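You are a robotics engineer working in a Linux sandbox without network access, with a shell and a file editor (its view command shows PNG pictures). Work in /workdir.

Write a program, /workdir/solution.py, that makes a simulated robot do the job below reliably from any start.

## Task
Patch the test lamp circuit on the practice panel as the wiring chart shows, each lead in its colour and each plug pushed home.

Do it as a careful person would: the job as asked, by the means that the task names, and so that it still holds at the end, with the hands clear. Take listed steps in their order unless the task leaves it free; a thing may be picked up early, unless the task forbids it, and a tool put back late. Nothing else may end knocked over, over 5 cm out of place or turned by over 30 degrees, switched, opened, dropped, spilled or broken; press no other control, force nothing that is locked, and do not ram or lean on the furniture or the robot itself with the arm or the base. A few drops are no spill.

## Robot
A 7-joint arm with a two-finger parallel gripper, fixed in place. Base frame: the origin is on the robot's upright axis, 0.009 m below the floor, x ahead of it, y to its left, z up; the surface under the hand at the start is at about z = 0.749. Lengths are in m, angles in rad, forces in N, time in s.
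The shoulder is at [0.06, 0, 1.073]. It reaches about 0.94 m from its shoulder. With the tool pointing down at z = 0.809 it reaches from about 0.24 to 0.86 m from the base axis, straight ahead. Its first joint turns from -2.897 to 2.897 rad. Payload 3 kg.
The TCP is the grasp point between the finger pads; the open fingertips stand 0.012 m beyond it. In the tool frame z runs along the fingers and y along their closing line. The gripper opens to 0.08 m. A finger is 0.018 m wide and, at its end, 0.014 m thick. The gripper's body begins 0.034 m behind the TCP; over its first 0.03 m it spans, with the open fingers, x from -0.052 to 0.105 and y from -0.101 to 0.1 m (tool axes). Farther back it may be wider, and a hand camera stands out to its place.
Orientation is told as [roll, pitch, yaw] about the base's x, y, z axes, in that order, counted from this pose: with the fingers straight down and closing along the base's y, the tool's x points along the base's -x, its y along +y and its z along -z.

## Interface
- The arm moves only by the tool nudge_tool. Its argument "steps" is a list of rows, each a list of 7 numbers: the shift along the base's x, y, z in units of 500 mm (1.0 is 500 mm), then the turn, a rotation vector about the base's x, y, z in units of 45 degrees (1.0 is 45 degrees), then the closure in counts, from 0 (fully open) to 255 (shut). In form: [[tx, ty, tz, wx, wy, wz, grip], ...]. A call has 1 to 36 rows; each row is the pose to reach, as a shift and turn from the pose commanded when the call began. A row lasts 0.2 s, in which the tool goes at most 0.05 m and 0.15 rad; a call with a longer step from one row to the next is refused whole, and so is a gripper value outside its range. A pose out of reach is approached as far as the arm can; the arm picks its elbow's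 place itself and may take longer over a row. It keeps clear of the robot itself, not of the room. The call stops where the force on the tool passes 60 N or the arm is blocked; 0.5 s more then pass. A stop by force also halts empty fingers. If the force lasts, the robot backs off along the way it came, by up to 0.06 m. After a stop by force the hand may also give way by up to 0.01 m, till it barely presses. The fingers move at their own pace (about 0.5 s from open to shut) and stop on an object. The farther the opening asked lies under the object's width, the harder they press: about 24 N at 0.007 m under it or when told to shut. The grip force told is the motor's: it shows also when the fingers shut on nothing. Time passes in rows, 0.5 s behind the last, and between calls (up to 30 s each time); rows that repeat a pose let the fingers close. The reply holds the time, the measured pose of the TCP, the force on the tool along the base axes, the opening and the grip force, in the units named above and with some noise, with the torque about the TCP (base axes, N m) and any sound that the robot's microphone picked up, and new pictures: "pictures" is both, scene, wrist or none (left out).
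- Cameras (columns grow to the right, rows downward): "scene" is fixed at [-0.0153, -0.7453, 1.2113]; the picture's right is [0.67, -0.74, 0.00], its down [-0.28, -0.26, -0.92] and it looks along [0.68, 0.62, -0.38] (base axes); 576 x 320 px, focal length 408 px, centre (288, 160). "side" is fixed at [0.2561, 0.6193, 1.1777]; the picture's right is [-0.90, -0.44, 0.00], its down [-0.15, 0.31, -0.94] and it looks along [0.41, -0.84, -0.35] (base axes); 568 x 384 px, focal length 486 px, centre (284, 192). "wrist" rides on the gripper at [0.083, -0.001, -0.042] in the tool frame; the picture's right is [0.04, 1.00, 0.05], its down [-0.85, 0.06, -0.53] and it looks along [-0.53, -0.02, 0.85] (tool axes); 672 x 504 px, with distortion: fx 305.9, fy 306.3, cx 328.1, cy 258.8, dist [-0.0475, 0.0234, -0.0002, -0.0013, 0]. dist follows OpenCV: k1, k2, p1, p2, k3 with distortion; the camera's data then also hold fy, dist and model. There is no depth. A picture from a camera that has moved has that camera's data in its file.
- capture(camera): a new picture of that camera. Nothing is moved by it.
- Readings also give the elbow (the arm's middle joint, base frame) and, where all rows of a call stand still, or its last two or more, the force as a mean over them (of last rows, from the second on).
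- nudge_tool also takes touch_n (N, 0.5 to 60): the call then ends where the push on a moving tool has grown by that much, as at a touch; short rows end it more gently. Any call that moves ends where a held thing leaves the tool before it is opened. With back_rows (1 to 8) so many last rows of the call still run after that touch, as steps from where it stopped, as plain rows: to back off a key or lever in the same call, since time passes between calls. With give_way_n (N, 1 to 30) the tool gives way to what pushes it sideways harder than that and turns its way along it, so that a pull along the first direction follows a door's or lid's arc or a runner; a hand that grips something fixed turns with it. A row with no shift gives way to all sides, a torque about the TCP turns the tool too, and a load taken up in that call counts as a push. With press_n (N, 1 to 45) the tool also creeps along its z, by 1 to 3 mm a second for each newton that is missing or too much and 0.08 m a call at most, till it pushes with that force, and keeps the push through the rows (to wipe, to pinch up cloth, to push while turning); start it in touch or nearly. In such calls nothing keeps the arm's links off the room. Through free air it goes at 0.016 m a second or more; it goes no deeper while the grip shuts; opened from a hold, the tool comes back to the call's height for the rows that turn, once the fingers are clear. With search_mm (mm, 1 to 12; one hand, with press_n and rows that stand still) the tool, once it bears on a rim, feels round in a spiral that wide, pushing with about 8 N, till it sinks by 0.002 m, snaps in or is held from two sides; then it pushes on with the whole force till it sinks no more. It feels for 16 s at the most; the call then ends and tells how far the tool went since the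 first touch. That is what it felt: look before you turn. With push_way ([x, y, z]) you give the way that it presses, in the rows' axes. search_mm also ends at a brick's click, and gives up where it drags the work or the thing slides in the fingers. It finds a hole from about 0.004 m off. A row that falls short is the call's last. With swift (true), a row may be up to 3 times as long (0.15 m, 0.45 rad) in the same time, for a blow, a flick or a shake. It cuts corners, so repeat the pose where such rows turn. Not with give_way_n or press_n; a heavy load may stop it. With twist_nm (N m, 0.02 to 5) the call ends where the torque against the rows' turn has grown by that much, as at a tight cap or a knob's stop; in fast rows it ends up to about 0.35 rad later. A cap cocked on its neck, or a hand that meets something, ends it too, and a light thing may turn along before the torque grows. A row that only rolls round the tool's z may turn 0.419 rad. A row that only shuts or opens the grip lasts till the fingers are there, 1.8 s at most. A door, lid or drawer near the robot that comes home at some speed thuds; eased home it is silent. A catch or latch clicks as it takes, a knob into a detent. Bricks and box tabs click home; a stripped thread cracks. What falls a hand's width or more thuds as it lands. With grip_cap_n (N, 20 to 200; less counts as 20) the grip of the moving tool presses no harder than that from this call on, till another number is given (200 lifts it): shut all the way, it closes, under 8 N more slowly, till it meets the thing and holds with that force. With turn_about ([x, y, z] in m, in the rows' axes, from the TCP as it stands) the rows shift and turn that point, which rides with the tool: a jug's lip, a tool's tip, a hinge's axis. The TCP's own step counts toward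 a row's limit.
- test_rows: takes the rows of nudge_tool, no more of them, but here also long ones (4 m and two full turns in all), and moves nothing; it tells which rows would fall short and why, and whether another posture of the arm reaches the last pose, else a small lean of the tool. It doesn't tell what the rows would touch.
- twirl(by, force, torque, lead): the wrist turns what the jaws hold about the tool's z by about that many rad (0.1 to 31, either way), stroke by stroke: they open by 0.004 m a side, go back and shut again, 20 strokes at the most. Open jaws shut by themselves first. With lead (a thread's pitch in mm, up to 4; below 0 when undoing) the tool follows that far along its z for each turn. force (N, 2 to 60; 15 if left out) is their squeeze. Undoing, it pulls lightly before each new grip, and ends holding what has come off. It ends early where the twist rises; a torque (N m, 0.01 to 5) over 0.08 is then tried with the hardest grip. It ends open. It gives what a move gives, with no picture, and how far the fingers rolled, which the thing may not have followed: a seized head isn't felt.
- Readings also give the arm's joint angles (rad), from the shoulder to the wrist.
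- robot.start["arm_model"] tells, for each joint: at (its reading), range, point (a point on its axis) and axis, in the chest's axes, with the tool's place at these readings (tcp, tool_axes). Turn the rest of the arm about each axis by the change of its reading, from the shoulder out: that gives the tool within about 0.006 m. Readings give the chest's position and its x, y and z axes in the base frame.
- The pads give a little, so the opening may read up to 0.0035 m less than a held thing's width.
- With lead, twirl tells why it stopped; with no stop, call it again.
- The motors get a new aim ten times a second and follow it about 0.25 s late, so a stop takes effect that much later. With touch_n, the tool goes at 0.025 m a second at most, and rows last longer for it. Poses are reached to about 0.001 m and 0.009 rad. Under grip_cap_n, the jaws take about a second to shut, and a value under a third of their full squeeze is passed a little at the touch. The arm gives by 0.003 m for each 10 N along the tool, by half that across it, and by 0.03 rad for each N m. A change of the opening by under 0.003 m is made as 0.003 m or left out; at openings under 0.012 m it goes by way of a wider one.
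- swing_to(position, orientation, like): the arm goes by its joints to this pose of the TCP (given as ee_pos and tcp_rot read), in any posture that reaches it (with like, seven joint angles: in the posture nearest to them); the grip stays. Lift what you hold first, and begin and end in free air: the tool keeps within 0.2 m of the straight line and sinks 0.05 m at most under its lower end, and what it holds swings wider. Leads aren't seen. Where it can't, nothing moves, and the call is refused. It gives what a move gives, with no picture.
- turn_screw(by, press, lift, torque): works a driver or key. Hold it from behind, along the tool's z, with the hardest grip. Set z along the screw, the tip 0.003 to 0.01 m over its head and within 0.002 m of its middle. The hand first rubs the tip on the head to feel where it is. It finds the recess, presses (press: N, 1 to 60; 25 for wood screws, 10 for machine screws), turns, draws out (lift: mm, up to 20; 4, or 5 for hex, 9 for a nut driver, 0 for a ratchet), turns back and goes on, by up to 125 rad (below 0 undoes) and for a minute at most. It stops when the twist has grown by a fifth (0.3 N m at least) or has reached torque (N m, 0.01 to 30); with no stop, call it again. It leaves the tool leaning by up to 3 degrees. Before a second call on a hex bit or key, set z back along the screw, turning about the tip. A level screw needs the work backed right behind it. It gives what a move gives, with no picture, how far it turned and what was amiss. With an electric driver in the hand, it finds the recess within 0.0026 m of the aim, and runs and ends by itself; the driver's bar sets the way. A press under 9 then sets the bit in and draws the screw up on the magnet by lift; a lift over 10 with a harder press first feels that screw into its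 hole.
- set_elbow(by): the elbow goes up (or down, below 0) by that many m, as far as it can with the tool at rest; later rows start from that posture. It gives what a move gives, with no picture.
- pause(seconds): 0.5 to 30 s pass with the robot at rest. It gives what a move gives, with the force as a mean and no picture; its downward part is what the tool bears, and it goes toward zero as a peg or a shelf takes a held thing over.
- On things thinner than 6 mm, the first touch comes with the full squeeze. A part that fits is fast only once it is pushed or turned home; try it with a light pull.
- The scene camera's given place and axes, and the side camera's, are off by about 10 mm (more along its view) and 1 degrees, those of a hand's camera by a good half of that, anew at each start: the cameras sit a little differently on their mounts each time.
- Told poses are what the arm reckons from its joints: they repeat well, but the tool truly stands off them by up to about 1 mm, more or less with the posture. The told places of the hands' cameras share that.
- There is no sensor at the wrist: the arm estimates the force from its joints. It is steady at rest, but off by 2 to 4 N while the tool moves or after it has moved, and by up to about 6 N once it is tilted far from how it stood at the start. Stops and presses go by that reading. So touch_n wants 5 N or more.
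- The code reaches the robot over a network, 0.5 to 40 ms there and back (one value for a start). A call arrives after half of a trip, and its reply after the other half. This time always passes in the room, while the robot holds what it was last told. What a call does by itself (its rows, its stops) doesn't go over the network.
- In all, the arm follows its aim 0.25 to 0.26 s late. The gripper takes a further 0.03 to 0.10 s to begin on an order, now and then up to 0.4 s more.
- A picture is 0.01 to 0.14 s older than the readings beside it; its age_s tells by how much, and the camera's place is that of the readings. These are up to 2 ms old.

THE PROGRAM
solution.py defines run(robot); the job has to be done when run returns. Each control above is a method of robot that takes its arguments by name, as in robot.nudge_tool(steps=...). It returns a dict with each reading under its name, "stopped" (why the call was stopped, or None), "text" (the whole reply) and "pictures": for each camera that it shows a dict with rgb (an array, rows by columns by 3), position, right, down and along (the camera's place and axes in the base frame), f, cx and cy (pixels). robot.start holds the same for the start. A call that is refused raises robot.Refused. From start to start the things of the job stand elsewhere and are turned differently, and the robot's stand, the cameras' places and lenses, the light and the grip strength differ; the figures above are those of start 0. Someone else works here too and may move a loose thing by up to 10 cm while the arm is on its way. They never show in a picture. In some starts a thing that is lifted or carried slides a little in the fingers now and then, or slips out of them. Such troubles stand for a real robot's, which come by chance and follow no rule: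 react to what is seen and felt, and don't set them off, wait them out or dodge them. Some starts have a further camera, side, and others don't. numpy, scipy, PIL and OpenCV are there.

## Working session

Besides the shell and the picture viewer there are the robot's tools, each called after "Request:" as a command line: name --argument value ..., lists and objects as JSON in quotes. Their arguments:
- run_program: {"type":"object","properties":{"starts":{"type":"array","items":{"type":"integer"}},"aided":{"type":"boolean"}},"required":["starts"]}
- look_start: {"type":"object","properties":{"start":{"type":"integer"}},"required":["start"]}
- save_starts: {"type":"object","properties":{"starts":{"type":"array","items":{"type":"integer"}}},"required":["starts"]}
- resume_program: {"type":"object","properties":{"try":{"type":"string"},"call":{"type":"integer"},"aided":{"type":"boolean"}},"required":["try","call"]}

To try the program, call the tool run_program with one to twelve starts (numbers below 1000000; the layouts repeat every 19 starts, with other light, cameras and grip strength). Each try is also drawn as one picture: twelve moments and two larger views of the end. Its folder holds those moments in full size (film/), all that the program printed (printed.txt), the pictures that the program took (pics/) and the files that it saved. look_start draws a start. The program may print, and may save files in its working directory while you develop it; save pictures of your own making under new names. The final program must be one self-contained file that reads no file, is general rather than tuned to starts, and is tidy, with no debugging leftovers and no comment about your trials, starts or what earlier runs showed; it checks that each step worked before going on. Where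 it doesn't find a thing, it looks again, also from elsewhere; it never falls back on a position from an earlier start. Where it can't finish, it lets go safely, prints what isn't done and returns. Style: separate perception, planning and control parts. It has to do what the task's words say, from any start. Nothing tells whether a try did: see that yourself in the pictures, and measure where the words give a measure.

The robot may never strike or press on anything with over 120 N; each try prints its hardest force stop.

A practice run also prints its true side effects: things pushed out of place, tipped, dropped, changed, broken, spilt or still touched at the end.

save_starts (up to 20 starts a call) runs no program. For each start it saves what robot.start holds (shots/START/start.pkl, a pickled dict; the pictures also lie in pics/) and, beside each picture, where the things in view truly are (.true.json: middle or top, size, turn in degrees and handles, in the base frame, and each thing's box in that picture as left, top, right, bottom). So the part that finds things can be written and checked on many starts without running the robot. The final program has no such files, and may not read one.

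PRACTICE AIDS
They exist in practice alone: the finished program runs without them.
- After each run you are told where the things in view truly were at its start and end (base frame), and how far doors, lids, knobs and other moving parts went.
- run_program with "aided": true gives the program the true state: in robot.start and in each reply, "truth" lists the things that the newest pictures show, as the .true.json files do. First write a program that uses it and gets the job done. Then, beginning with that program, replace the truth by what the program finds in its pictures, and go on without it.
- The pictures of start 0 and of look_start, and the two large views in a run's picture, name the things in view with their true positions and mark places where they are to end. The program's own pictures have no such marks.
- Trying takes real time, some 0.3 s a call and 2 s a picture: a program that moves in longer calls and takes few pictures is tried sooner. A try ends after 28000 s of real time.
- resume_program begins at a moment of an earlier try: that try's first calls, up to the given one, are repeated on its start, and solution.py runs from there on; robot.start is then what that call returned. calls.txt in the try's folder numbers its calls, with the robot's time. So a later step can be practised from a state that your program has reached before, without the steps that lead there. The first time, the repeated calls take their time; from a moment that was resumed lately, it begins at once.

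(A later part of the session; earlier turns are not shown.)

View /workdir/runs/016_start38/film.png

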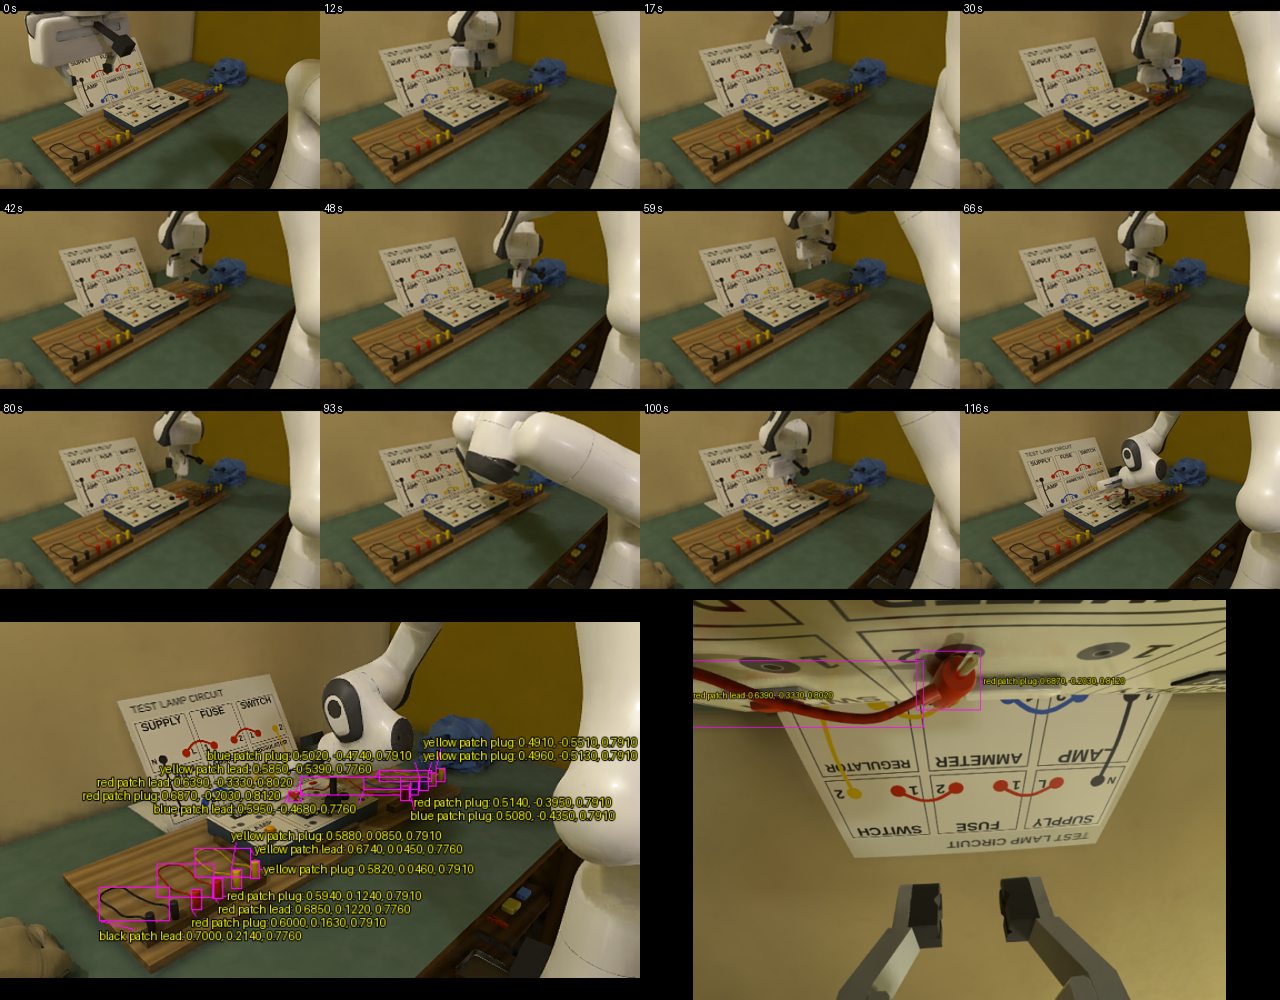

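```bash
cd /workdir && ls && wc -l parts/*.py && cat build.sh release.sh ed.py && cat parts/p0_head.py parts/p1_panel.py
```

```text
a1.py
a2.py
a3.py
a4.py
a5.py
a6.py
base.py
bench.py
build.sh
cam0.py
drops.py
ed.py
exp1.py
exp2.py
harness.py
inj1.py
inj2.py
inj3.py
lg.py
marg.py
note.py
parts
pics
rec.py
release.sh
runs
shots
show.py
slid.py
solution.py
src.py
start0
summ.py
t1.py
t10.py
t11.py
t12.py
t13.py
t14.py
t15.py
t16.py
t17.py
t18.py
t19.py
t2.py
t20.py
t21.py
t22.py
t23.py
t24.py
t25.py
t26.py
t27.py
t28.py
t29.py
t3.py
t4.py
t5.py
t6.py
t7.py
t8.py
t9.py
tr.py
util.py
v
   78 parts/p0_head.py
  229 parts/p1_panel.py
  240 parts/p2_plug.py
  160 parts/p3_plan.py
  104 parts/p4_arm.py
  431 parts/p5_job.py
 1242 total
cd /workdir; cat parts/p[0-9]*.py > src.py; cat src.py $1 harness.py > solution.py; python3 -c "import solution"
cd /workdir; cat parts/p[0-9]*.py | grep -v DEBUG > solution.py; python3 -c "import solution"; awk 'length>100{print FILENAME":"FNR": "$0}' solution.py; python3 -m pyflakes solution.py 2>/dev/null; wc -l solution.py
import glob
def sub(a,b):
    n=0
    for f in glob.glob('/workdir/parts/p*.py'):
        s=open(f).read()
        if a in s:
            n+=s.count(a); open(f,'w').write(s.replace(a,b))
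    assert n==1,(n,a)
"""Patch the test lamp circuit on the practice panel as the wiring chart shows.

Perception finds the panel, the chart's links and the plugs in the hand camera's pictures.
Planning gives each link a lead and finds ways that keep the cords slack and off free sockets.
Control carries the plugs over one at a time, pushes them home and checks each step.
"""
import copy
import itertools
from dataclasses import dataclass

import cv2
import numpy as np
from scipy.optimize import least_squares, linear_sum_assignment
from scipy.spatial import cKDTree
from scipy.spatial.transform import Rotation

# Shapes of the kit in metres, at nominal size; its true size and place are measured.
# Panel frame: origin amid the sockets on the top face, x toward the chart, y left, z up.
SOCKETS = np.array([[x, y, 0.0] for x in (-0.049, 0.049)
                    for y in (0.134, 0.086, 0.024, -0.024, -0.086, -0.134)])
SOCKET_NAMES = ("LAMP 1", "LAMP 2", "AMMETER 1", "AMMETER 2", "REGULATOR 1", "REGULATOR 2",
                "SUPPLY N", "SUPPLY L", "FUSE 1", "FUSE 2", "SWITCH 1", "SWITCH 2")
RACK_HOLES = np.array([[[-0.088, side * (0.208 + 0.04 * k), -0.023] for k in range(6)]
                       for side in (1, -1)])
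PANEL_FACE = np.array([[-0.072, -0.163], [0.125, 0.163]])
TABLE_LEVEL = -0.056
KIT_BLOCKS = np.array([  # x from, x to, |y| from, |y| to, top
    [-0.135, 0.140, 0.000, 0.440, -0.038],  # board
    [-0.098, -0.078, 0.190, 0.428, -0.023],  # racks
    [-0.085, 0.138, 0.000, 0.082, -0.026],  # cleats
    [-0.040, 0.090, 0.000, 0.176, -0.026],
    [-0.073, 0.125, 0.000, 0.164, 0.000],  # panel
    [-0.029, -0.007, 0.099, 0.121, 0.013],  # lamp and knob
    [-0.033, -0.002, 0.000, 0.024, 0.008],  # ammeter
    [0.071, 0.091, 0.094, 0.126, 0.009],  # switch
    [0.074, 0.088, 0.000, 0.020, 0.009]])  # fuse
RING_RADIUS = 0.008
HOLE_RADIUS = 0.0024
PLUG_RADIUS = 0.0062
PLUG_LENGTH = 0.032
FOOT_FILLET = 0.0017
TOP_FILLET = 0.001
PIN_LENGTH = 0.016
PIN_POINT = 0.0028
CORD_LENGTH = 0.335
CORD_EXIT = 0.4
CHART_LEAN = 0.5
CHART_SEARCH_CENTRE = np.array([0.22, 0.0, 0.05])
PANEL_SEARCH_CENTRE = np.array([0.6, 0.0, 0.8])

# How the hand works, in metres and newtons.
SHOULDER = np.array([0.06, 0.0])
FINGER_REACH = 0.012
GRIP_BELOW_TOP = 0.0045
APPROACH_OPENING = 0.023
CARRY_HEIGHT = 0.092
SLACK_SPAN = 0.8 * CORD_LENGTH
TAUT_SPAN = 0.88 * CORD_LENGTH
HOME_TOLERANCE = 0.002
FIRM_PUSH = 15.0
SNAG_PULL = 8.0
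ARM_GIVE = 0.0005
ARM_DRIFT = 0.28

UP = np.array([0.0, 0.0, 1.0])


class Trouble(Exception):
    """A step did not work out."""


def unit(vector):
    return np.asarray(vector) / np.maximum(np.linalg.norm(vector, axis=-1, keepdims=True), 1e-12)


def turn(yaw, pitch=0.0):
    return Rotation.from_euler("xyz", [0.0, pitch, yaw])


# --------------------------------------------------------------------------------------------
# Perception
# --------------------------------------------------------------------------------------------

class View:
    """A picture with its camera model; mount is a shift and turn that correct the told pose."""

    def __init__(self, picture, mount=(0.0,) * 6):
        told = np.array([picture["right"], picture["down"], picture["along"]]).T
        told = Rotation.from_matrix(told).as_matrix()
        self.origin = np.array(picture["position"]) + told @ mount[:3]
        self.axes = told @ Rotation.from_rotvec(mount[3:]).as_matrix()
        self.focal = np.array([picture["f"], picture.get("fy", picture["f"])])
        self.centre = np.array([picture["cx"], picture["cy"]])
        self.dist = np.array(picture.get("dist", np.zeros(5)), float)
        self.rgb = picture["rgb"]

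    def relative_to(self, position, attitude):
        view = copy.copy(self)
        view.origin = attitude.inv().apply(self.origin - position)
        view.axes = attitude.inv().as_matrix() @ self.axes
        return view

    def project(self, points):
        local = (np.asarray(points) - self.origin) @ self.axes
        depth = np.maximum(local[..., 2], 1e-3)
        x, y = local[..., 0] / depth, local[..., 1] / depth
        r2 = np.minimum(x * x + y * y, 3.0)
        k1, k2, p1, p2, k3 = self.dist
        gain = 1 + r2 * (k1 + r2 * (k2 + r2 * k3))
        bent = np.stack([x * gain + 2 * p1 * x * y + p2 * (r2 + 2 * x * x),
                         y * gain + 2 * p2 * x * y + p1 * (r2 + 2 * y * y)], -1)
        return bent * self.focal + self.centre

    def pixels(self, uv):
        """Colours at picture places; NaN outside the picture."""
        grid = np.asarray(uv, np.float32).reshape(-1, np.shape(uv)[-2], 2).clip(-9, 9999)
        colours = cv2.remap(self.rgb.astype(np.float32), grid[..., 0], grid[..., 1],
                            cv2.INTER_LINEAR, borderValue=(np.nan,) * 3)
        return colours.reshape(np.shape(uv)[:-1] + (3,))

    def colours(self, points):
        return self.pixels(self.project(points))


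@dataclass
class Frame:
    """Place, turn and size of a part of the kit."""
    origin: np.ndarray
    yaw: float
    scale: float = 1.0

    def world(self, local):
        return self.origin + self.scale * np.asarray(local) @ turn(self.yaw).as_matrix().T

    def local(self, world):
        return (np.asarray(world) - self.origin) @ turn(self.yaw).as_matrix() / self.scale


def level_circle(count):
    angles = np.linspace(0, 2 * np.pi, count, endpoint=False)
    return np.stack([np.cos(angles), np.sin(angles), np.zeros(count)], -1)


def dark_spots(view, origin, axes, reach, pitch=0.0015, most=70):
    """Socket-sized dark spots on a plane, as complex numbers along the plane's two axes."""
    a, b = np.meshgrid(*(np.arange(-r, r, pitch) for r in reach), indexing="ij")
    flat = view.colours(origin + np.stack([a, b], -1) @ axes).min(-1)
    shade = cv2.GaussianBlur(np.log(np.nan_to_num(flat) + 20), (0, 0), 1.0)

    def around(radius):
        shifts = np.round(level_circle(12)[:, :2] * radius / pitch).astype(int)
        return np.sort([np.roll(shade, shift, (0, 1)) for shift in shifts], axis=0)

    contrast = around(1.5 * RING_RADIUS)[3] - around(0.55 * RING_RADIUS)[-2]
    contrast = cv2.GaussianBlur(np.where(np.isnan(flat), 0, contrast.clip(0)), (0, 0), 2.0)
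    peaks = (contrast == cv2.dilate(contrast, np.ones((11, 11)))) & (contrast > 0.04)
    return (a + 1j * b)[peaks][np.argsort(-contrast[peaks])[:most]]


def match_layout(spots, sizes, tolerance, within=np.inf):
    """Lay the socket pattern over the spots; gives each socket's spot, NaN where there is none."""
    layout = SOCKETS[:, 0] + 1j * SOCKETS[:, 1]
    best, best_score = np.full(len(layout), np.nan, complex), 0.0
    if len(spots) < 4:
        return best
    tree = cKDTree(np.c_[spots.real, spots.imag])
    for i, j in itertools.combinations(range(len(layout)), 2):
        factor = (spots[None] - spots[:, None]) / (layout[j] - layout[i])
        fits = (abs(factor) > sizes[0]) & (abs(factor) < sizes[1]) & (factor.real > 0)
        if abs(layout[j] - layout[i]) < 0.15 or not fits.any():
            continue
        laid = spots[np.nonzero(fits)[0], None] + factor[fits][:, None] * (layout - layout[i])
        miss, nearest = tree.query(np.stack([laid.real, laid.imag], -1))
        score = (1 - (miss / tolerance) ** 2).clip(0).sum(1) * (abs(laid.mean(1)) < within)
        k = score.argmax()
        if score[k] > best_score:
            best, best_score = np.where(miss[k] < tolerance, spots[nearest[k]], np.nan), score[k]
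    return best


def find_panel(view, centre=PANEL_SEARCH_CENTRE, within=np.inf, least=10):
    """Rough frame of the panel from one picture, or None."""
    spots = dark_spots(view, centre, np.eye(3)[:2], (0.4, 0.75))
    found = match_layout(spots, (0.8, 1.2), 0.006, within)
    seen = ~np.isnan(found)
    if seen.sum() < least:
        return None
    factor, shift = np.polyfit(SOCKETS[seen, 0] + 1j * SOCKETS[seen, 1], found[seen], 1)
    on_plane = centre + [shift.real, shift.imag, 0.0]
    return Frame(view.origin + (on_plane - view.origin) / abs(factor), np.angle(factor))


def fit_disc(view, guess, size):
    """Middle of the dark level disc of this radius near the guess, or None if it is not plain."""
    spokes, centre, radius = level_circle(48), np.array(guess), size
    for span in (min(0.9 * size, 0.005), 0.002, 0.0015):
        radii = size + np.linspace(-span, span, 41)
        shade = view.colours(centre + spokes[:, None] * radii[:, None]).mean(-1)
        if np.isnan(shade).any():
            return None
        rise = cv2.GaussianBlur(np.gradient(shade, axis=1), (0, 1), 0.008 / span)
        edge = (centre + spokes * radii[rise.argmax(1), None])[:, :2]
        fit = least_squares(lambda x: np.linalg.norm(edge - x[:2], axis=1) - x[2],
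                            [*centre[:2], radius], loss="cauchy", f_scale=0.0003)
        centre[:2], radius = fit.x[:2], fit.x[2]
    round_enough = np.mean(abs(fit.fun) < 0.0005) > 0.8
    return centre if round_enough and abs(radius - size) < 0.0008 else None


def calibrate(pictures, near):
    """Fit the hand camera's mount and the panel's frame to the rings in several pictures."""
    sightings = []
    for picture in pictures:
        view = View(picture)
        rough = find_panel(view, near, within=0.045, least=6)
        if rough is None:
            continue
        rings = [fit_disc(view, guess, RING_RADIUS) for guess in rough.world(SOCKETS)]
        seen = [k for k, ring in enumerate(rings) if ring is not None]
        if len(seen) >= 6:
            sightings.append((picture, seen, view.project([rings[k] for k in seen]), rough))
    if len(sightings) < 4:
        return None

    def misfit(x):
        sockets = Frame(x[6:9], x[9], x[10]).world(SOCKETS)
        errors = [(View(picture, x[:6]).project(sockets[seen]) - uv).ravel()
                  for picture, seen, uv, _ in sightings]
        return np.concatenate(errors + [x[:3] / 0.02, x[3:6] / 0.04])

    rough = sightings[0][3]
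    fit = least_squares(misfit, np.r_[np.zeros(6), rough.origin, rough.yaw, 1.0],
                        loss="soft_l1", f_scale=0.5, x_scale="jac")
    if np.median(abs(fit.fun)) > 0.5:
        return None
    return fit.x[:6], Frame(fit.x[6:9], fit.x[9], fit.x[10])


def print_marks(view, panel, margin=0.0, pitch=0.0008):
    """Places in the panel's frame, and looks, of the telling marks on and around its face."""
    low, high = PANEL_FACE + [[-margin], [margin]]
    x, y = np.meshgrid(*(np.arange(a, b, pitch) for a, b in zip(low, high)))
    flat = np.nan_to_num(view.colours(panel.world(np.stack([x, y, 0 * x], -1))).mean(-1))
    grey = np.uint8((220 * flat / max(np.percentile(flat, 98), 1.0)).clip(0, 255))
    marks, looks = cv2.SIFT_create().detectAndCompute(grey, None)
    return low + pitch * np.reshape([mark.pt for mark in marks], (-1, 2)), looks


def track_panel(view, panel, known_marks):
    """The panel's frame as it is now, found by its known marks; None if they do not show."""
    (known, known_looks), (places, looks) = known_marks, print_marks(view, panel, margin=0.13)
    pairs = cv2.BFMatcher(crossCheck=True).match(known_looks, looks) if len(places) else []
    if len(pairs) < 30:
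        return None
    change, agreeing = cv2.estimateAffinePartial2D(known[[pair.queryIdx for pair in pairs]],
                                                   places[[pair.trainIdx for pair in pairs]],
                                                   ransacReprojThreshold=0.0012)
    if change is None or agreeing.sum() < 30:
        return None
    return Frame(panel.world([*change[:, 2], 0.0]),
                 panel.yaw + np.arctan2(change[1, 0], change[0, 0]), panel.scale)


def paper_white(view, centres, axes):
    """Colour of the white face round each of the given spots."""
    around = view.colours(centres[:, None] + 2.0 * RING_RADIUS * level_circle(24)[:, :2] @ axes)
    return np.percentile(np.nan_to_num(around), 75, axis=1)


def colour_name(balanced):
    """Name of a colour that is given as a share of white."""
    hue, saturation, value = cv2.cvtColor(np.float32([[balanced]]), cv2.COLOR_RGB2HSV)[0, 0]
    if saturation * value < 0.1 or saturation < 0.35:
        return "black" if value < 0.6 else "white"
    hues = {"red": 0, "yellow": 48, "green": 130, "blue": 220}
    return min(hues, key=lambda name: abs((hue - hues[name] + 180) % 360 - 180))


def line_cover(view, a, b, normal, ink, white):
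    """How fully the best arc from a to b lies on ink of the given colour."""
    t = np.linspace(0, 1, 40)[:, None]
    bulges = np.linspace(-0.5, 0.5, 81)[:, None, None]
    arcs = view.colours(a + t * (b - a) + 4 * t * (1 - t) * bulges * np.cross(normal, b - a))
    inked = np.linalg.norm(arcs - ink, axis=-1) < 0.55 * np.linalg.norm(white - ink)
    return inked.mean(1).max()


def read_chart(view, panel):
    """The chart's links as (colour, socket, socket), or None if they are not all plain."""
    axes = turn(panel.yaw).apply([[np.sin(CHART_LEAN), 0, np.cos(CHART_LEAN)], [0, 1, 0]])
    origin = panel.world(CHART_SEARCH_CENTRE)
    found = match_layout(dark_spots(view, origin, axes, (0.2, 0.35)), (0.65, 1.5), 0.016)
    if np.isnan(found).any():
        return None
    dots = origin + np.c_[found.real, found.imag] @ axes
    inks = view.colours(dots[:, None] + 0.003 * level_circle(8)[:, :2] @ axes).mean(1)
    whites = paper_white(view, dots, axes)
    names = [colour_name(shade) for shade in inks / whites]
    covers = [(line_cover(view, dots[i], dots[j], np.cross(*axes), inks[i], whites[i]), i, j)
              for i, j in itertools.combinations(range(len(dots)), 2) if names[i] == names[j]]
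    links, free = [], set(range(len(dots)))
    for cover, i, j in sorted(covers, reverse=True):
        if cover > 0.85 and {i, j} <= free:
            links.append((names[i], i, j))
            free -= {i, j}
    return None if free else links
```

```bash
cd /workdir && cat parts/p2_plug.py
```

```text
# Stretches of a barrel's outline, which runs round the foot, up, round the top and down.
ABOVE_FOOT = np.r_[18:52]
CLEAR_OF_PADS = np.r_[0:17, 30:40, 53:56]


@dataclass
class Barrel:
    """A plug's round body: the middle of the end with the pin, and the way to the other end."""
    foot: np.ndarray
    axis: np.ndarray
    scale: float

    def along(self, share):
        return self.foot + np.multiply.outer(share, self.axis) * PLUG_LENGTH * self.scale

    @property
    def tip(self):
        return self.along(-PIN_LENGTH / PLUG_LENGTH)

    @property
    def grip_point(self):
        return self.along(1.0) - self.axis * GRIP_BELOW_TOP

    @property
    def pitch(self):
        return np.arctan2(self.axis[0], self.axis[2])

    def relative_to(self, position, attitude):
        back = attitude.inv()
        return Barrel(back.apply(self.foot - position), back.apply(self.axis), self.scale)

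    def moved(self, change):
        """The barrel shifted by change[:3] and turned about its middle by change[3:]."""
        axis = Rotation.from_rotvec(change[3:]).apply(self.axis)
        foot = self.along(0.5) + change[:3] - axis * PLUG_LENGTH * self.scale / 2
        return Barrel(foot, axis, self.scale)

    def flipped(self):
        return Barrel(self.along(1.0), -self.axis, self.scale)

    def outline(self, view):
        """Picture places round the barrel's silhouette, and their outward normals."""
        radius, sight = PLUG_RADIUS * self.scale, view.origin - self.foot
        height = sight @ self.axis
        facing = unit(sight - height * self.axis)
        sideways = np.cross(self.axis, facing)
        graze = np.arccos(min(radius / max(sight @ facing, 1e-9), 0.95))
        steps = (np.arange(14) + 0.5) / 14

        def end(start, face_seen):
            return start + (2 * np.pi * np.sign(start) * face_seen - 2 * start) * steps

        angles = np.r_[end(-graze, height < 0), graze + 0 * steps,
                       end(graze, height > PLUG_LENGTH * self.scale), -graze + 0 * steps]
        flank = 0.06 + 0.92 * steps
        spine = self.along(np.r_[np.zeros(len(steps)), flank, np.ones(len(steps)), flank[::-1]])
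        rim = np.outer(np.cos(angles), facing) + np.outer(np.sin(angles), sideways)
        gaze = spine + radius * rim - view.origin
        slope = np.arctan2(abs(np.sum(gaze * rim, 1)), abs(gaze @ self.axis))[:, None]
        fillet = np.repeat([FOOT_FILLET, 0, -TOP_FILLET, 0], len(steps))[:, None] * self.scale
        uv = view.project(spine + (radius - abs(fillet) * (1 - np.cos(slope))) * rim
                          + fillet * (1 - np.sin(slope)) * self.axis)
        normals = unit(np.roll(uv, -1, 0) - np.roll(uv, 1, 0))[:, ::-1] * [1, -1]
        return uv, normals * np.sign(np.sum(normals * (uv - uv.mean(0))))

    def paint(self, view):
        """The colour that the picture shows where the barrel is."""
        return np.median(np.nan_to_num(view.colours(self.along(np.linspace(0.1, 0.9, 25)))), axis=0)


def tint(colours, white):
    """Colours as chromaticity and a little brightness, so that shading counts for little."""
    balanced = colours / white + 0.04
    total = balanced.sum(-1, keepdims=True)
    return np.concatenate([balanced / total, 0.12 * np.log(total)], -1)


def likeness(colours, paint, white):
    """1 where a colour is the given paint, falling to 0 as it differs."""
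    gap = np.linalg.norm(tint(colours, white) - tint(paint, white), axis=-1)
    return np.nan_to_num(1 / (1 + (gap / 0.17) ** 3))


def find_edges(view, barrel, white, span):
    """Near each place of the outline, the sharpest edge at which the barrel's paint ends.

    Gives the edges, their normals, which of them are clear, and which lie within the picture.
    """
    uv, normals = barrel.outline(view)
    per_metre = view.focal[0] / np.linalg.norm(barrel.along(0.5) - view.origin)
    margin = int(2 * (2 + 0.0008 * per_metre))
    half = int(2 * (1.5 + span * per_metre))
    offsets = np.arange(-half - margin, half + margin + 1) / 2
    across = view.pixels(uv[:, None] + normals[:, None] * offsets[:, None])
    shown = ~np.isnan(across).any((1, 2))
    across = cv2.GaussianBlur(np.nan_to_num(across), (0, 3), 1.4, sigmaY=0.7)
    like = likeness(across, barrel.paint(view), white)
    fall = like[:, :-2 * margin] - like[:, 2 * margin:]
    sharp = np.linalg.norm(np.gradient((across / white + 0.02) ** 0.7, axis=1), axis=-1)
    score = sharp[:, margin:-margin] * fall.clip(0, 0.25)
    offsets, score = offsets[margin + 1:-margin - 1], np.where(
        score[:, 1:-1] > np.maximum(score[:, :-2], score[:, 2:]).clip(0.001), score[:, 1:-1], 0)
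    found = offsets[(np.sqrt(score) * np.exp(-(2 * offsets / half) ** 2)).argmax(1), None]
    return uv + normals * found, normals, shown & score.any(1), shown


def fit_barrel(views, guess, white, play, reach=0.005, part=slice(None)):
    """Fit a barrel to its edges; play holds the likely changes of pose, one to a row.

    Gives the barrel and the share of its pictured outline that lies on an edge.
    """
    amounts = np.zeros(len(play))
    for span in (reach, reach * 0.6, 0.002, 0.001):
        barrel = guess.moved(amounts @ play)
        edges = [[item[part] for item in find_edges(view, barrel, white, span)] for view in views]

        def misfit(x):
            tried = guess.moved(x @ play)
            return np.concatenate([np.sum((tried.outline(view)[0][part] - uv) * normals, 1) * clear
                                   for view, (uv, normals, clear, _) in zip(views, edges)])

        def softened(x, knee=600 * span):
            errors = misfit(x)
            return np.r_[np.sign(errors) * knee * np.sqrt(np.log1p((errors / knee) ** 2)), x]

        amounts = least_squares(softened, amounts, max_nfev=15).x
    *_, clear, shown = map(np.concatenate, zip(*edges))
    on_edge = clear & (abs(misfit(amounts)) < 1.5)
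    return guess.moved(amounts @ play), on_edge.sum() / max(shown.sum(), 0.6 * len(shown))


def fit_upright(view, guess, white):
    """The plug that stands upright near the guess, or None."""
    barrel, share = fit_barrel([view], guess, white, np.eye(6)[:2] * 0.005, part=ABOVE_FOOT)
    return barrel if share > 0.5 else None


def fit_leaning(views, upright, white):
    """The plug that has its pin in the same hole as the upright one but may lean, or None."""
    lever = (PLUG_LENGTH + PIN_LENGTH) * upright.scale / 2
    leans = 0.12 * np.array([[lever, 0, 0, 0, 1, 0], [0, -lever, 0, 1, 0, 0]])
    play = np.vstack([leans, np.eye(6)[:3] * 0.0005])
    fits = [fit_barrel(views, upright.moved(lean), white, play, reach=0.003)
            for lean in (np.zeros(6), *leans, *-leans)]
    barrel, share = max(fits, key=lambda fit: fit[1])
    return barrel if share > 0.6 else None


def pin_evidence(views, barrel, white):
    """How much more a thin stripe shows in all views just before the pin's tip than beyond it."""
    middle = barrel.tip + np.linspace(-0.0045, 0.0035, 16)[:, None, None] * barrel.axis
    stripes = []
    for view in views:
        sideways = unit(np.cross(barrel.axis, view.origin - barrel.tip))
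        across = np.linspace(-0.003, 0.003, 9)[:, None] * sideways
        shade = np.nan_to_num(view.colours(middle + across))
        stripes += [np.linalg.norm((shade[:, 2:-2] - shade[:, [side]]) / white, axis=-1).mean(1)
                    for side in (0, -1)]
    stripe = np.log(0.03 + np.min(stripes, axis=0))
    return stripe[8:].mean() - stripe[:8].mean()


def still_held(hand_view, held, white):
    """Whether the plug sits between the pads as believed; all in the hand's frame."""
    play = np.diag([0.0004, 0.0004, 0.0008, 0, 0.02, 0])[[0, 1, 2, 4]]
    barrel, share = fit_barrel([hand_view], held, white, play, part=CLEAR_OF_PADS)
    DEBUG('held', held, barrel, share)
    return share > 0.7 and np.linalg.norm(barrel.tip - held.tip) < 0.002


def fit_slid(hand_views, held, white):
    """The plug after it has slid and pivoted between the pads, or None if it is not plain."""
    def merit(fit):
        slide = np.linalg.norm(fit[0].along(0.5) - held.along(0.5))
        return fit[1] + 0.5 * pin_evidence(hand_views, fit[0], white) - (slide / 0.02) ** 2

    play = np.eye(6)[:3] * [[0.005], [0.0004], [0.005]]
    guesses = [held.moved(np.array([0, 0, -0.002, 0, pivot, 0]))
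               for pivot in np.linspace(-0.6, 0.6, 25)]
    barrel, share = max((fit_barrel(hand_views, guess, white, play, 0.008, CLEAR_OF_PADS)
                         for guess in guesses), key=merit)
    return barrel if share > 0.55 else None


def thick_paint(view, paint, white, near):
    """The view reduced to patches of the paint that are about as wide as a barrel."""
    def disc(radius):
        size = 2 * int(radius * view.focal[0] / np.linalg.norm(near - view.origin)) + 1
        return cv2.getStructuringElement(cv2.MORPH_ELLIPSE, (size, size))

    like = likeness(cv2.blur(view.rgb, (3, 3)), paint, white).astype(np.float32)
    too_wide = cv2.morphologyEx(like, cv2.MORPH_OPEN, disc(2.2 * PLUG_RADIUS))
    patches = copy.copy(view)
    patches.rgb = np.dstack([(cv2.erode(like, disc(PLUG_RADIUS / 2)) - too_wide).clip(0)] * 3)
    return patches


def spot_barrels(views, places, paint, white, scale, apart, count=4):
    """Rough barrels at those of the places which most views show thickly in the paint."""
    maps = [thick_paint(view, paint, white, places.mean(0)) for view in views]

    def painted(points):
        shown = np.nan_to_num([view.colours(points)[..., 0] for view in maps], nan=0.1)
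        return np.exp(np.log(shown + 0.05).mean(0))

    axes = unit(np.vstack([level_circle(36)[:18] + UP * rise for rise in (-0.7, -0.3, 0, 0.3, 0.7)]))
    rods = axes[:, None] * np.linspace(-0.4, 0.4, 9)[:, None] * PLUG_LENGTH * scale
    scores = np.concatenate([painted(chunk) for chunk in np.array_split(places, 20)])
    places = places[np.argsort(-scores)[:300]]
    scores = painted(places[:, None, None] + rods).mean(-1)
    for _ in range(count):
        place, axis = np.unravel_index(scores.argmax(), scores.shape)
        if scores[place, axis] > 0.2:
            DEBUG('spot', places[place], scores[place, axis])
            yield Barrel(places[place] - axes[axis] * PLUG_LENGTH * scale / 2, axes[axis], scale)
        scores[np.linalg.norm(places - places[place], axis=1) < apart] = 0


def fit_loose(views, guesses, white):
    """The plug that lies near one of the guesses, the right way round, or None."""
    fits = [(None, 0.6)]
    for guess in guesses:
        level = unit(np.cross(guess.axis, UP))
        turns = 0.25 * np.array([level, np.cross(guess.axis, level)])
        play = np.vstack([np.eye(6)[:3] * 0.005, np.c_[np.zeros((2, 3)), turns]])
        fits.append(fit_barrel(views, guess, white, play))
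    barrel, _ = max(fits, key=lambda fit: fit[1])
    DEBUG('loose', barrel, [round(f[1], 2) for f in fits[1:]], barrel and [round(pin_evidence(views, b, white), 2) for b in (barrel, barrel.flipped())])
    return barrel and max(barrel, barrel.flipped(), key=lambda b: pin_evidence(views, b, white))


def gap_under(view, seated, white):
    """How far a plug stands above the given seated one, or None if it is not plain."""
    play = np.eye(6)[:3] * [[0.0002], [0.0002], [0.005]]
    fits = [fit_barrel([view], seated.moved(rise), white, play, 0.003, ABOVE_FOOT)
            for rise in (np.zeros(6), play[2])]
    barrel, share = max(fits, key=lambda fit: fit[1])
    return barrel.foot[2] - seated.foot[2] if share > 0.6 else None
```

```bash
cd /workdir && cat parts/p3_plan.py parts/p4_arm.py
```

```text
# --------------------------------------------------------------------------------------------
# Planning (places are in the panel's frame)
# --------------------------------------------------------------------------------------------

# Arches that lift the cord over standing plugs: share of the way, shift to the chart, height.
ARCH_OVER_MATE = ((0.3, 0.03, 0.17), (1.1, 0.02, 0.19))
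ARCH_FROM_RACK = ((0.3, -0.03, 0.19), (0.7, -0.04, 0.17))


@dataclass(eq=False)
class Plug:
    """One end of a lead, with the hole that its pin was last in."""
    colour: str
    place: np.ndarray
    paint: np.ndarray = None
    home: bool = False


def assign_leads(links, leads):
    """Give each link a near lead of its colour; gives (lead, sockets) in working order.

    The cords leave the plugs toward the chart, so links that touch the far row come first.
    """
    goals = [SOCKETS[sockets] for _, *sockets in links]
    distance = np.array([[np.linalg.norm((first.place + second.place) / 2 - goal.mean(0))
                          for first, second in leads] for goal in goals])
    unlike = np.array([[lead[0].colour != colour for lead in leads] for colour, *_ in links])
    pairs = [pair for pair in zip(*linear_sum_assignment(distance ** 2 + 99 * unlike))
             if not unlike[pair]]
    pairs.sort(key=lambda pair: (-goals[pair[0]][:, 0].max(), distance[pair]))
    return [(leads[lead], goals[link]) for link, lead in pairs]


def passes(start, other, goal):
    """Whether a plug carried along the panel from start to goal goes by the other place."""
    return (start[1] - other[1]) * (goal[1] - other[1]) < -0.001


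def order_ends(lead, sockets):
    """The two (plug, socket) moves that keep the cord slack and cross it least, or None."""
    options = []
    for (mover, anchor), (first, second) in itertools.product((lead, lead[::-1]),
                                                              (sockets, sockets[::-1])):
        crossings = sum([passes(mover.place, anchor.place, first),
                         passes(anchor.place, first, second)])
        span = np.linalg.norm((first - anchor.place)[:2])
        if span < SLACK_SPAN:
            options.append(((crossings, span), [(mover, first), (anchor, second)]))
    return min(options, key=lambda option: option[0])[1] if options else None


def plan_moves(lead, sockets, free_holes):
    """The (plug, hole) moves for a lead; a short one first has an end put in a nearer rack hole."""
    def distance(place):
        return np.linalg.norm(place - sockets.mean(0))

    moves = order_ends(lead, sockets)
    if moves:
        return moves
    near, far = sorted(lead, key=lambda plug: distance(plug.place))
    for hole in sorted(free_holes, key=distance):
        moves = order_ends((Plug(near.colour, hole), far), sockets)
        if moves and np.linalg.norm(hole - far.place) < SLACK_SPAN:
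            return [(near, hole)] + [(far if plug is far else near, goal) for plug, goal in moves]
    raise Trouble("the lead is too short to reach from the rack")


def ground(places):
    """Height of the kit or the table at each of the places."""
    x, y = places[..., 0, None], abs(places[..., 1, None])
    front, back, inner, outer, top = KIT_BLOCKS.T
    return np.where((front < x) & (x < back) & (inner <= y) & (y < outer), top, TABLE_LEVEL).max(-1)


def resting_places(around, reach, standing):
    """Places near the given one where a fallen plug's middle may be."""
    steps = np.arange(-reach, reach, 0.003)
    spots = np.array([[around[0] + x, around[1] + y, 0.0] for x in steps for y in steps])
    spots = spots[cKDTree(standing[:, :2]).query(spots[:, :2])[0] > 1.8 * PLUG_RADIUS]
    spots[:, 2] = ground(spots) + PLUG_RADIUS
    return np.vstack([spots + UP * lift for lift in (0.0, 0.005, 0.01, 0.015)])


def on_panel(place):
    return bool(np.all((PANEL_FACE[0] < place[:2]) & (place[:2] < PANEL_FACE[1])))


def over(place, height=CARRY_HEIGHT):
    return np.array([place[0], place[1], height])


def plan_carry(start, goal, mate, plugs):
    """The way from above the start to above the goal for a plug whose cord leads to its mate."""
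    if mate.home:
        arch = ARCH_OVER_MATE if passes(start, mate.place, goal) else ()
    else:
        arch = ARCH_FROM_RACK if any(p.home and passes(start, p.place, goal) for p in plugs) else ()
    way = np.array([over(start), *(over(start + share * (goal - start) + [shift, 0, 0], height)
                                   for share, shift, height in arch), over(goal)])
    if np.linalg.norm(way - mate.place - UP * PLUG_LENGTH, axis=1).max() > TAUT_SPAN:
        raise Trouble("the cord would be pulled taut")
    return way


def hand_underside(opening):
    """Points that cover the underside of the hand, in its own frame."""
    gap = opening / 2
    patches = ((-0.009, 0.009, gap, gap + 0.014, -FINGER_REACH),  # fingertips
               (-0.010, 0.010, gap, gap + 0.020, 0.003), (-0.011, 0.011, gap, gap + 0.026, 0.018),
               (-0.024, 0.024, 0.0, 0.1, 0.034), (-0.105, 0.052, 0.0, 0.025, 0.034))  # body, camera
    return np.array([[x, side * y, z] for rear, front, inner, outer, z in patches for side in (1, -1)
                     for x in np.r_[rear:front:0.005, front] for y in np.r_[inner:outer:0.005, outer]])


def plan_grasp(panel, barrel, standing):
    """Position, attitude and opening to take a lying plug by its top end, or None if hemmed in."""
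    heading = np.arctan2(barrel.axis[1], barrel.axis[0]) - panel.yaw
    pinch, plugs = barrel.along(1.0) - barrel.axis * 0.005, cKDTree(standing[:, :2])
    options = []
    for flip, skew, lean, sink in itertools.product((0, np.pi), np.linspace(-0.6, 0.6, 9),
                                                    np.linspace(-0.45, 0.45, 7), (0.008, 0.006, 0.005, 0.004)):
        yaw = (heading + flip + skew + np.pi) % (2 * np.pi) - np.pi
        attitude, opening = turn(panel.yaw + yaw, lean), 0.018 + 0.017 * abs(skew)
        position = pinch + attitude.apply(UP) * (FINGER_REACH - sink + 0.009 * abs(np.tan(lean)))
        points = panel.local(position + attitude.apply(hand_underside(opening)))
        distance, nearest = plugs.query(points[:, :2])
        tops = np.where(distance < 1.4 * PLUG_RADIUS, standing[nearest, 2] + PLUG_LENGTH, ground(points))
        if np.all(points[:, 2] > tops) and abs(yaw) < 2.6:
            options.append((abs(skew) + abs(lean) + 0.15 * abs(yaw) - 60 * sink, position, attitude, opening))
            DEBUG('option', options[-1][0], yaw, skew, lean, sink)
    return min(options, key=lambda option: option[0])[1:] if options else None


def plan_righting(panel, held, side):
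    """Tool poses that swing a plug held crosswise into line, its pin against the panel's side.

    Gives the poses, the first of them short of the panel, and how the plug is held afterwards.
    """
    sense, pivot = np.sign(held.pitch), held.along(0.8)
    lever, yaw = np.linalg.norm(held.tip - pivot), panel.yaw + sense * side * np.pi / 2
    wall = panel.world([0.0, side * (PANEL_FACE[1, 1] + 0.001), -0.009])
    poses = []
    for pitch in np.linspace(held.pitch, 0.0, 25):
        attitude = turn(yaw, -np.clip(pitch, -0.7, 0.7))
        reach = lever * turn(0.0, pitch).apply(UP) - pivot
        poses.append((wall + attitude.apply(reach), attitude))
    outward = turn(panel.yaw).apply([0.0, side, 0.0])
    run_up = [(poses[0][0] + outward * gap, poses[0][1]) for gap in (0.012, 0.008, 0.005, 0.002)]
    return run_up + poses, Barrel(pivot - UP * np.linalg.norm(held.foot - pivot), UP, held.scale)


def open_links(links, leads):
    """The links that have no lead of their colour home in both sockets."""
    def sockets_of(lead):
        return {np.linalg.norm(SOCKETS - plug.place, axis=1).argmin() for plug in lead if plug.home}

    made = [(lead[0].colour, sockets_of(lead)) for lead in leads]
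    return [(colour, *sockets) for colour, *sockets in links if (colour, set(sockets)) not in made]

# --------------------------------------------------------------------------------------------
# Control
# --------------------------------------------------------------------------------------------

class Arm:
    """Moves the tool through poses of the base frame and keeps the newest readings."""

    def __init__(self, robot):
        self.robot, self.reading = robot, robot.start
        self.aim, self.aim_attitude = self.position, self.attitude
        self.closure, self.snaps = 0.0, 0

    @property
    def position(self):
        return np.array(self.reading["ee_pos"])

    @property
    def attitude(self):
        return Rotation.from_euler("xyz", self.reading["tcp_rot"])

    @property
    def force(self):
        return np.array(self.reading.get("mean force", self.reading["contact_force"]))

    @property
    def opening(self):
        return self.reading["gripper_width"]

    @property
    def picture(self):
        return self.reading["pictures"]["wrist"]

    def send(self, poses, **options):
        """One call with a row for each pose; True if it ran to its end."""
        rows = [[*(position - self.aim) / 0.5,
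                 *(attitude * self.aim_attitude.inv()).as_rotvec() / (np.pi / 4), self.closure]
                for position, attitude in poses]
        self.reading = self.robot.nudge_tool(steps=np.array(rows).tolist(), **options)
        self.snaps += any("heard" in line and "snap" in line
                          for line in self.reading["text"].splitlines())
        if self.reading["stopped"] or "press_n" in options:
            self.aim, self.aim_attitude = self.position, self.attitude
        else:
            self.aim, self.aim_attitude = poses[-1]
        return not self.reading["stopped"]

    def move(self, way, attitude=None, pace=0.045, rest=1, look=False, **options):
        """Go through the points of the way, turning evenly; pace is the travel in one row."""
        points = np.vstack([self.aim, way])
        start = self.aim_attitude
        swing = np.zeros(3) if attitude is None else (attitude * start.inv()).as_rotvec()
        travel = np.r_[0, np.cumsum(np.linalg.norm(np.diff(points, axis=0), axis=1) + 1e-6)]
        count = int(np.ceil(max(travel[-1] / pace, np.linalg.norm(swing) / 0.14)))
        strides = np.r_[0.5, np.ones(count - 1), 0.5]
        poses = [(np.array([np.interp(share * travel[-1], travel, c) for c in points.T]),
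                  Rotation.from_rotvec(share * swing) * start)
                 for share in np.r_[np.cumsum(strides) / strides.sum(), np.ones(rest + look)]]
        while len(poses) > 36:
            if not self.send(poses[:30], **options):
                return False
            poses = poses[30:]
        return self.send(poses, pictures="wrist" if look else "none", **options)

    def travel(self, way, attitude=None, **options):
        """A move through free air, which nothing should stop."""
        if not self.move(way, attitude, **options):
            raise Trouble(f"the arm was stopped: {self.reading['stopped']}")

    def settle(self, position, attitude):
        """In free air: go to a pose, then take out what the joints tell is still missing."""
        for _ in range(3):
            self.travel([position], attitude, pace=0.02, rest=2)
            self.aim, self.aim_attitude = self.position, self.attitude
            if np.linalg.norm((self.position - position)[:2]) < 0.0004:
                break

    def push_down(self, seat, forces):
        """Push straight down, ever harder, till the tool bears firmly at the seat; ease off."""
        way, snaps = unit(np.r_[SHOULDER - seat[:2], 0.0]) * ARM_DRIFT - UP, self.snaps
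        for force in forces:
            depth = max(force - max(self.force[2], 0.0), 0.0) * ARM_GIVE
            relief = self.force * [1, 1, 0] * ARM_GIVE * 0.4 * (force != forces[0])
            ran = self.move([self.aim + way * depth + relief], pace=0.003, rest=2)
            gap = self.position[2] - seat[2]
            DEBUG('push', force, self.force, (self.position - seat) * 1e3, self.snaps > snaps, ran)
            arrived = self.snaps > snaps or gap < HOME_TOLERANCE / 2
            if not ran or (arrived and self.force[2] > FIRM_PUSH) or gap < -PIN_LENGTH / 2:
                break
        self.move([self.position], pace=0.01)

    def lower_to(self, height):
        self.move([np.r_[self.aim[:2], height]], pace=0.004, rest=2)

    def set_opening(self, width):
        self.closure = float(np.round(255 * (1 - width / 0.08)))

    def grip(self, width):
        self.set_opening(width)
        self.send([(self.aim, self.aim_attitude)])

    def feel_for_hole(self, reach):
        self.send([(self.aim, self.aim_attitude)] * 5, press_n=10, push_way=[0, 0, -1],
                  search_mm=1000 * reach)
```

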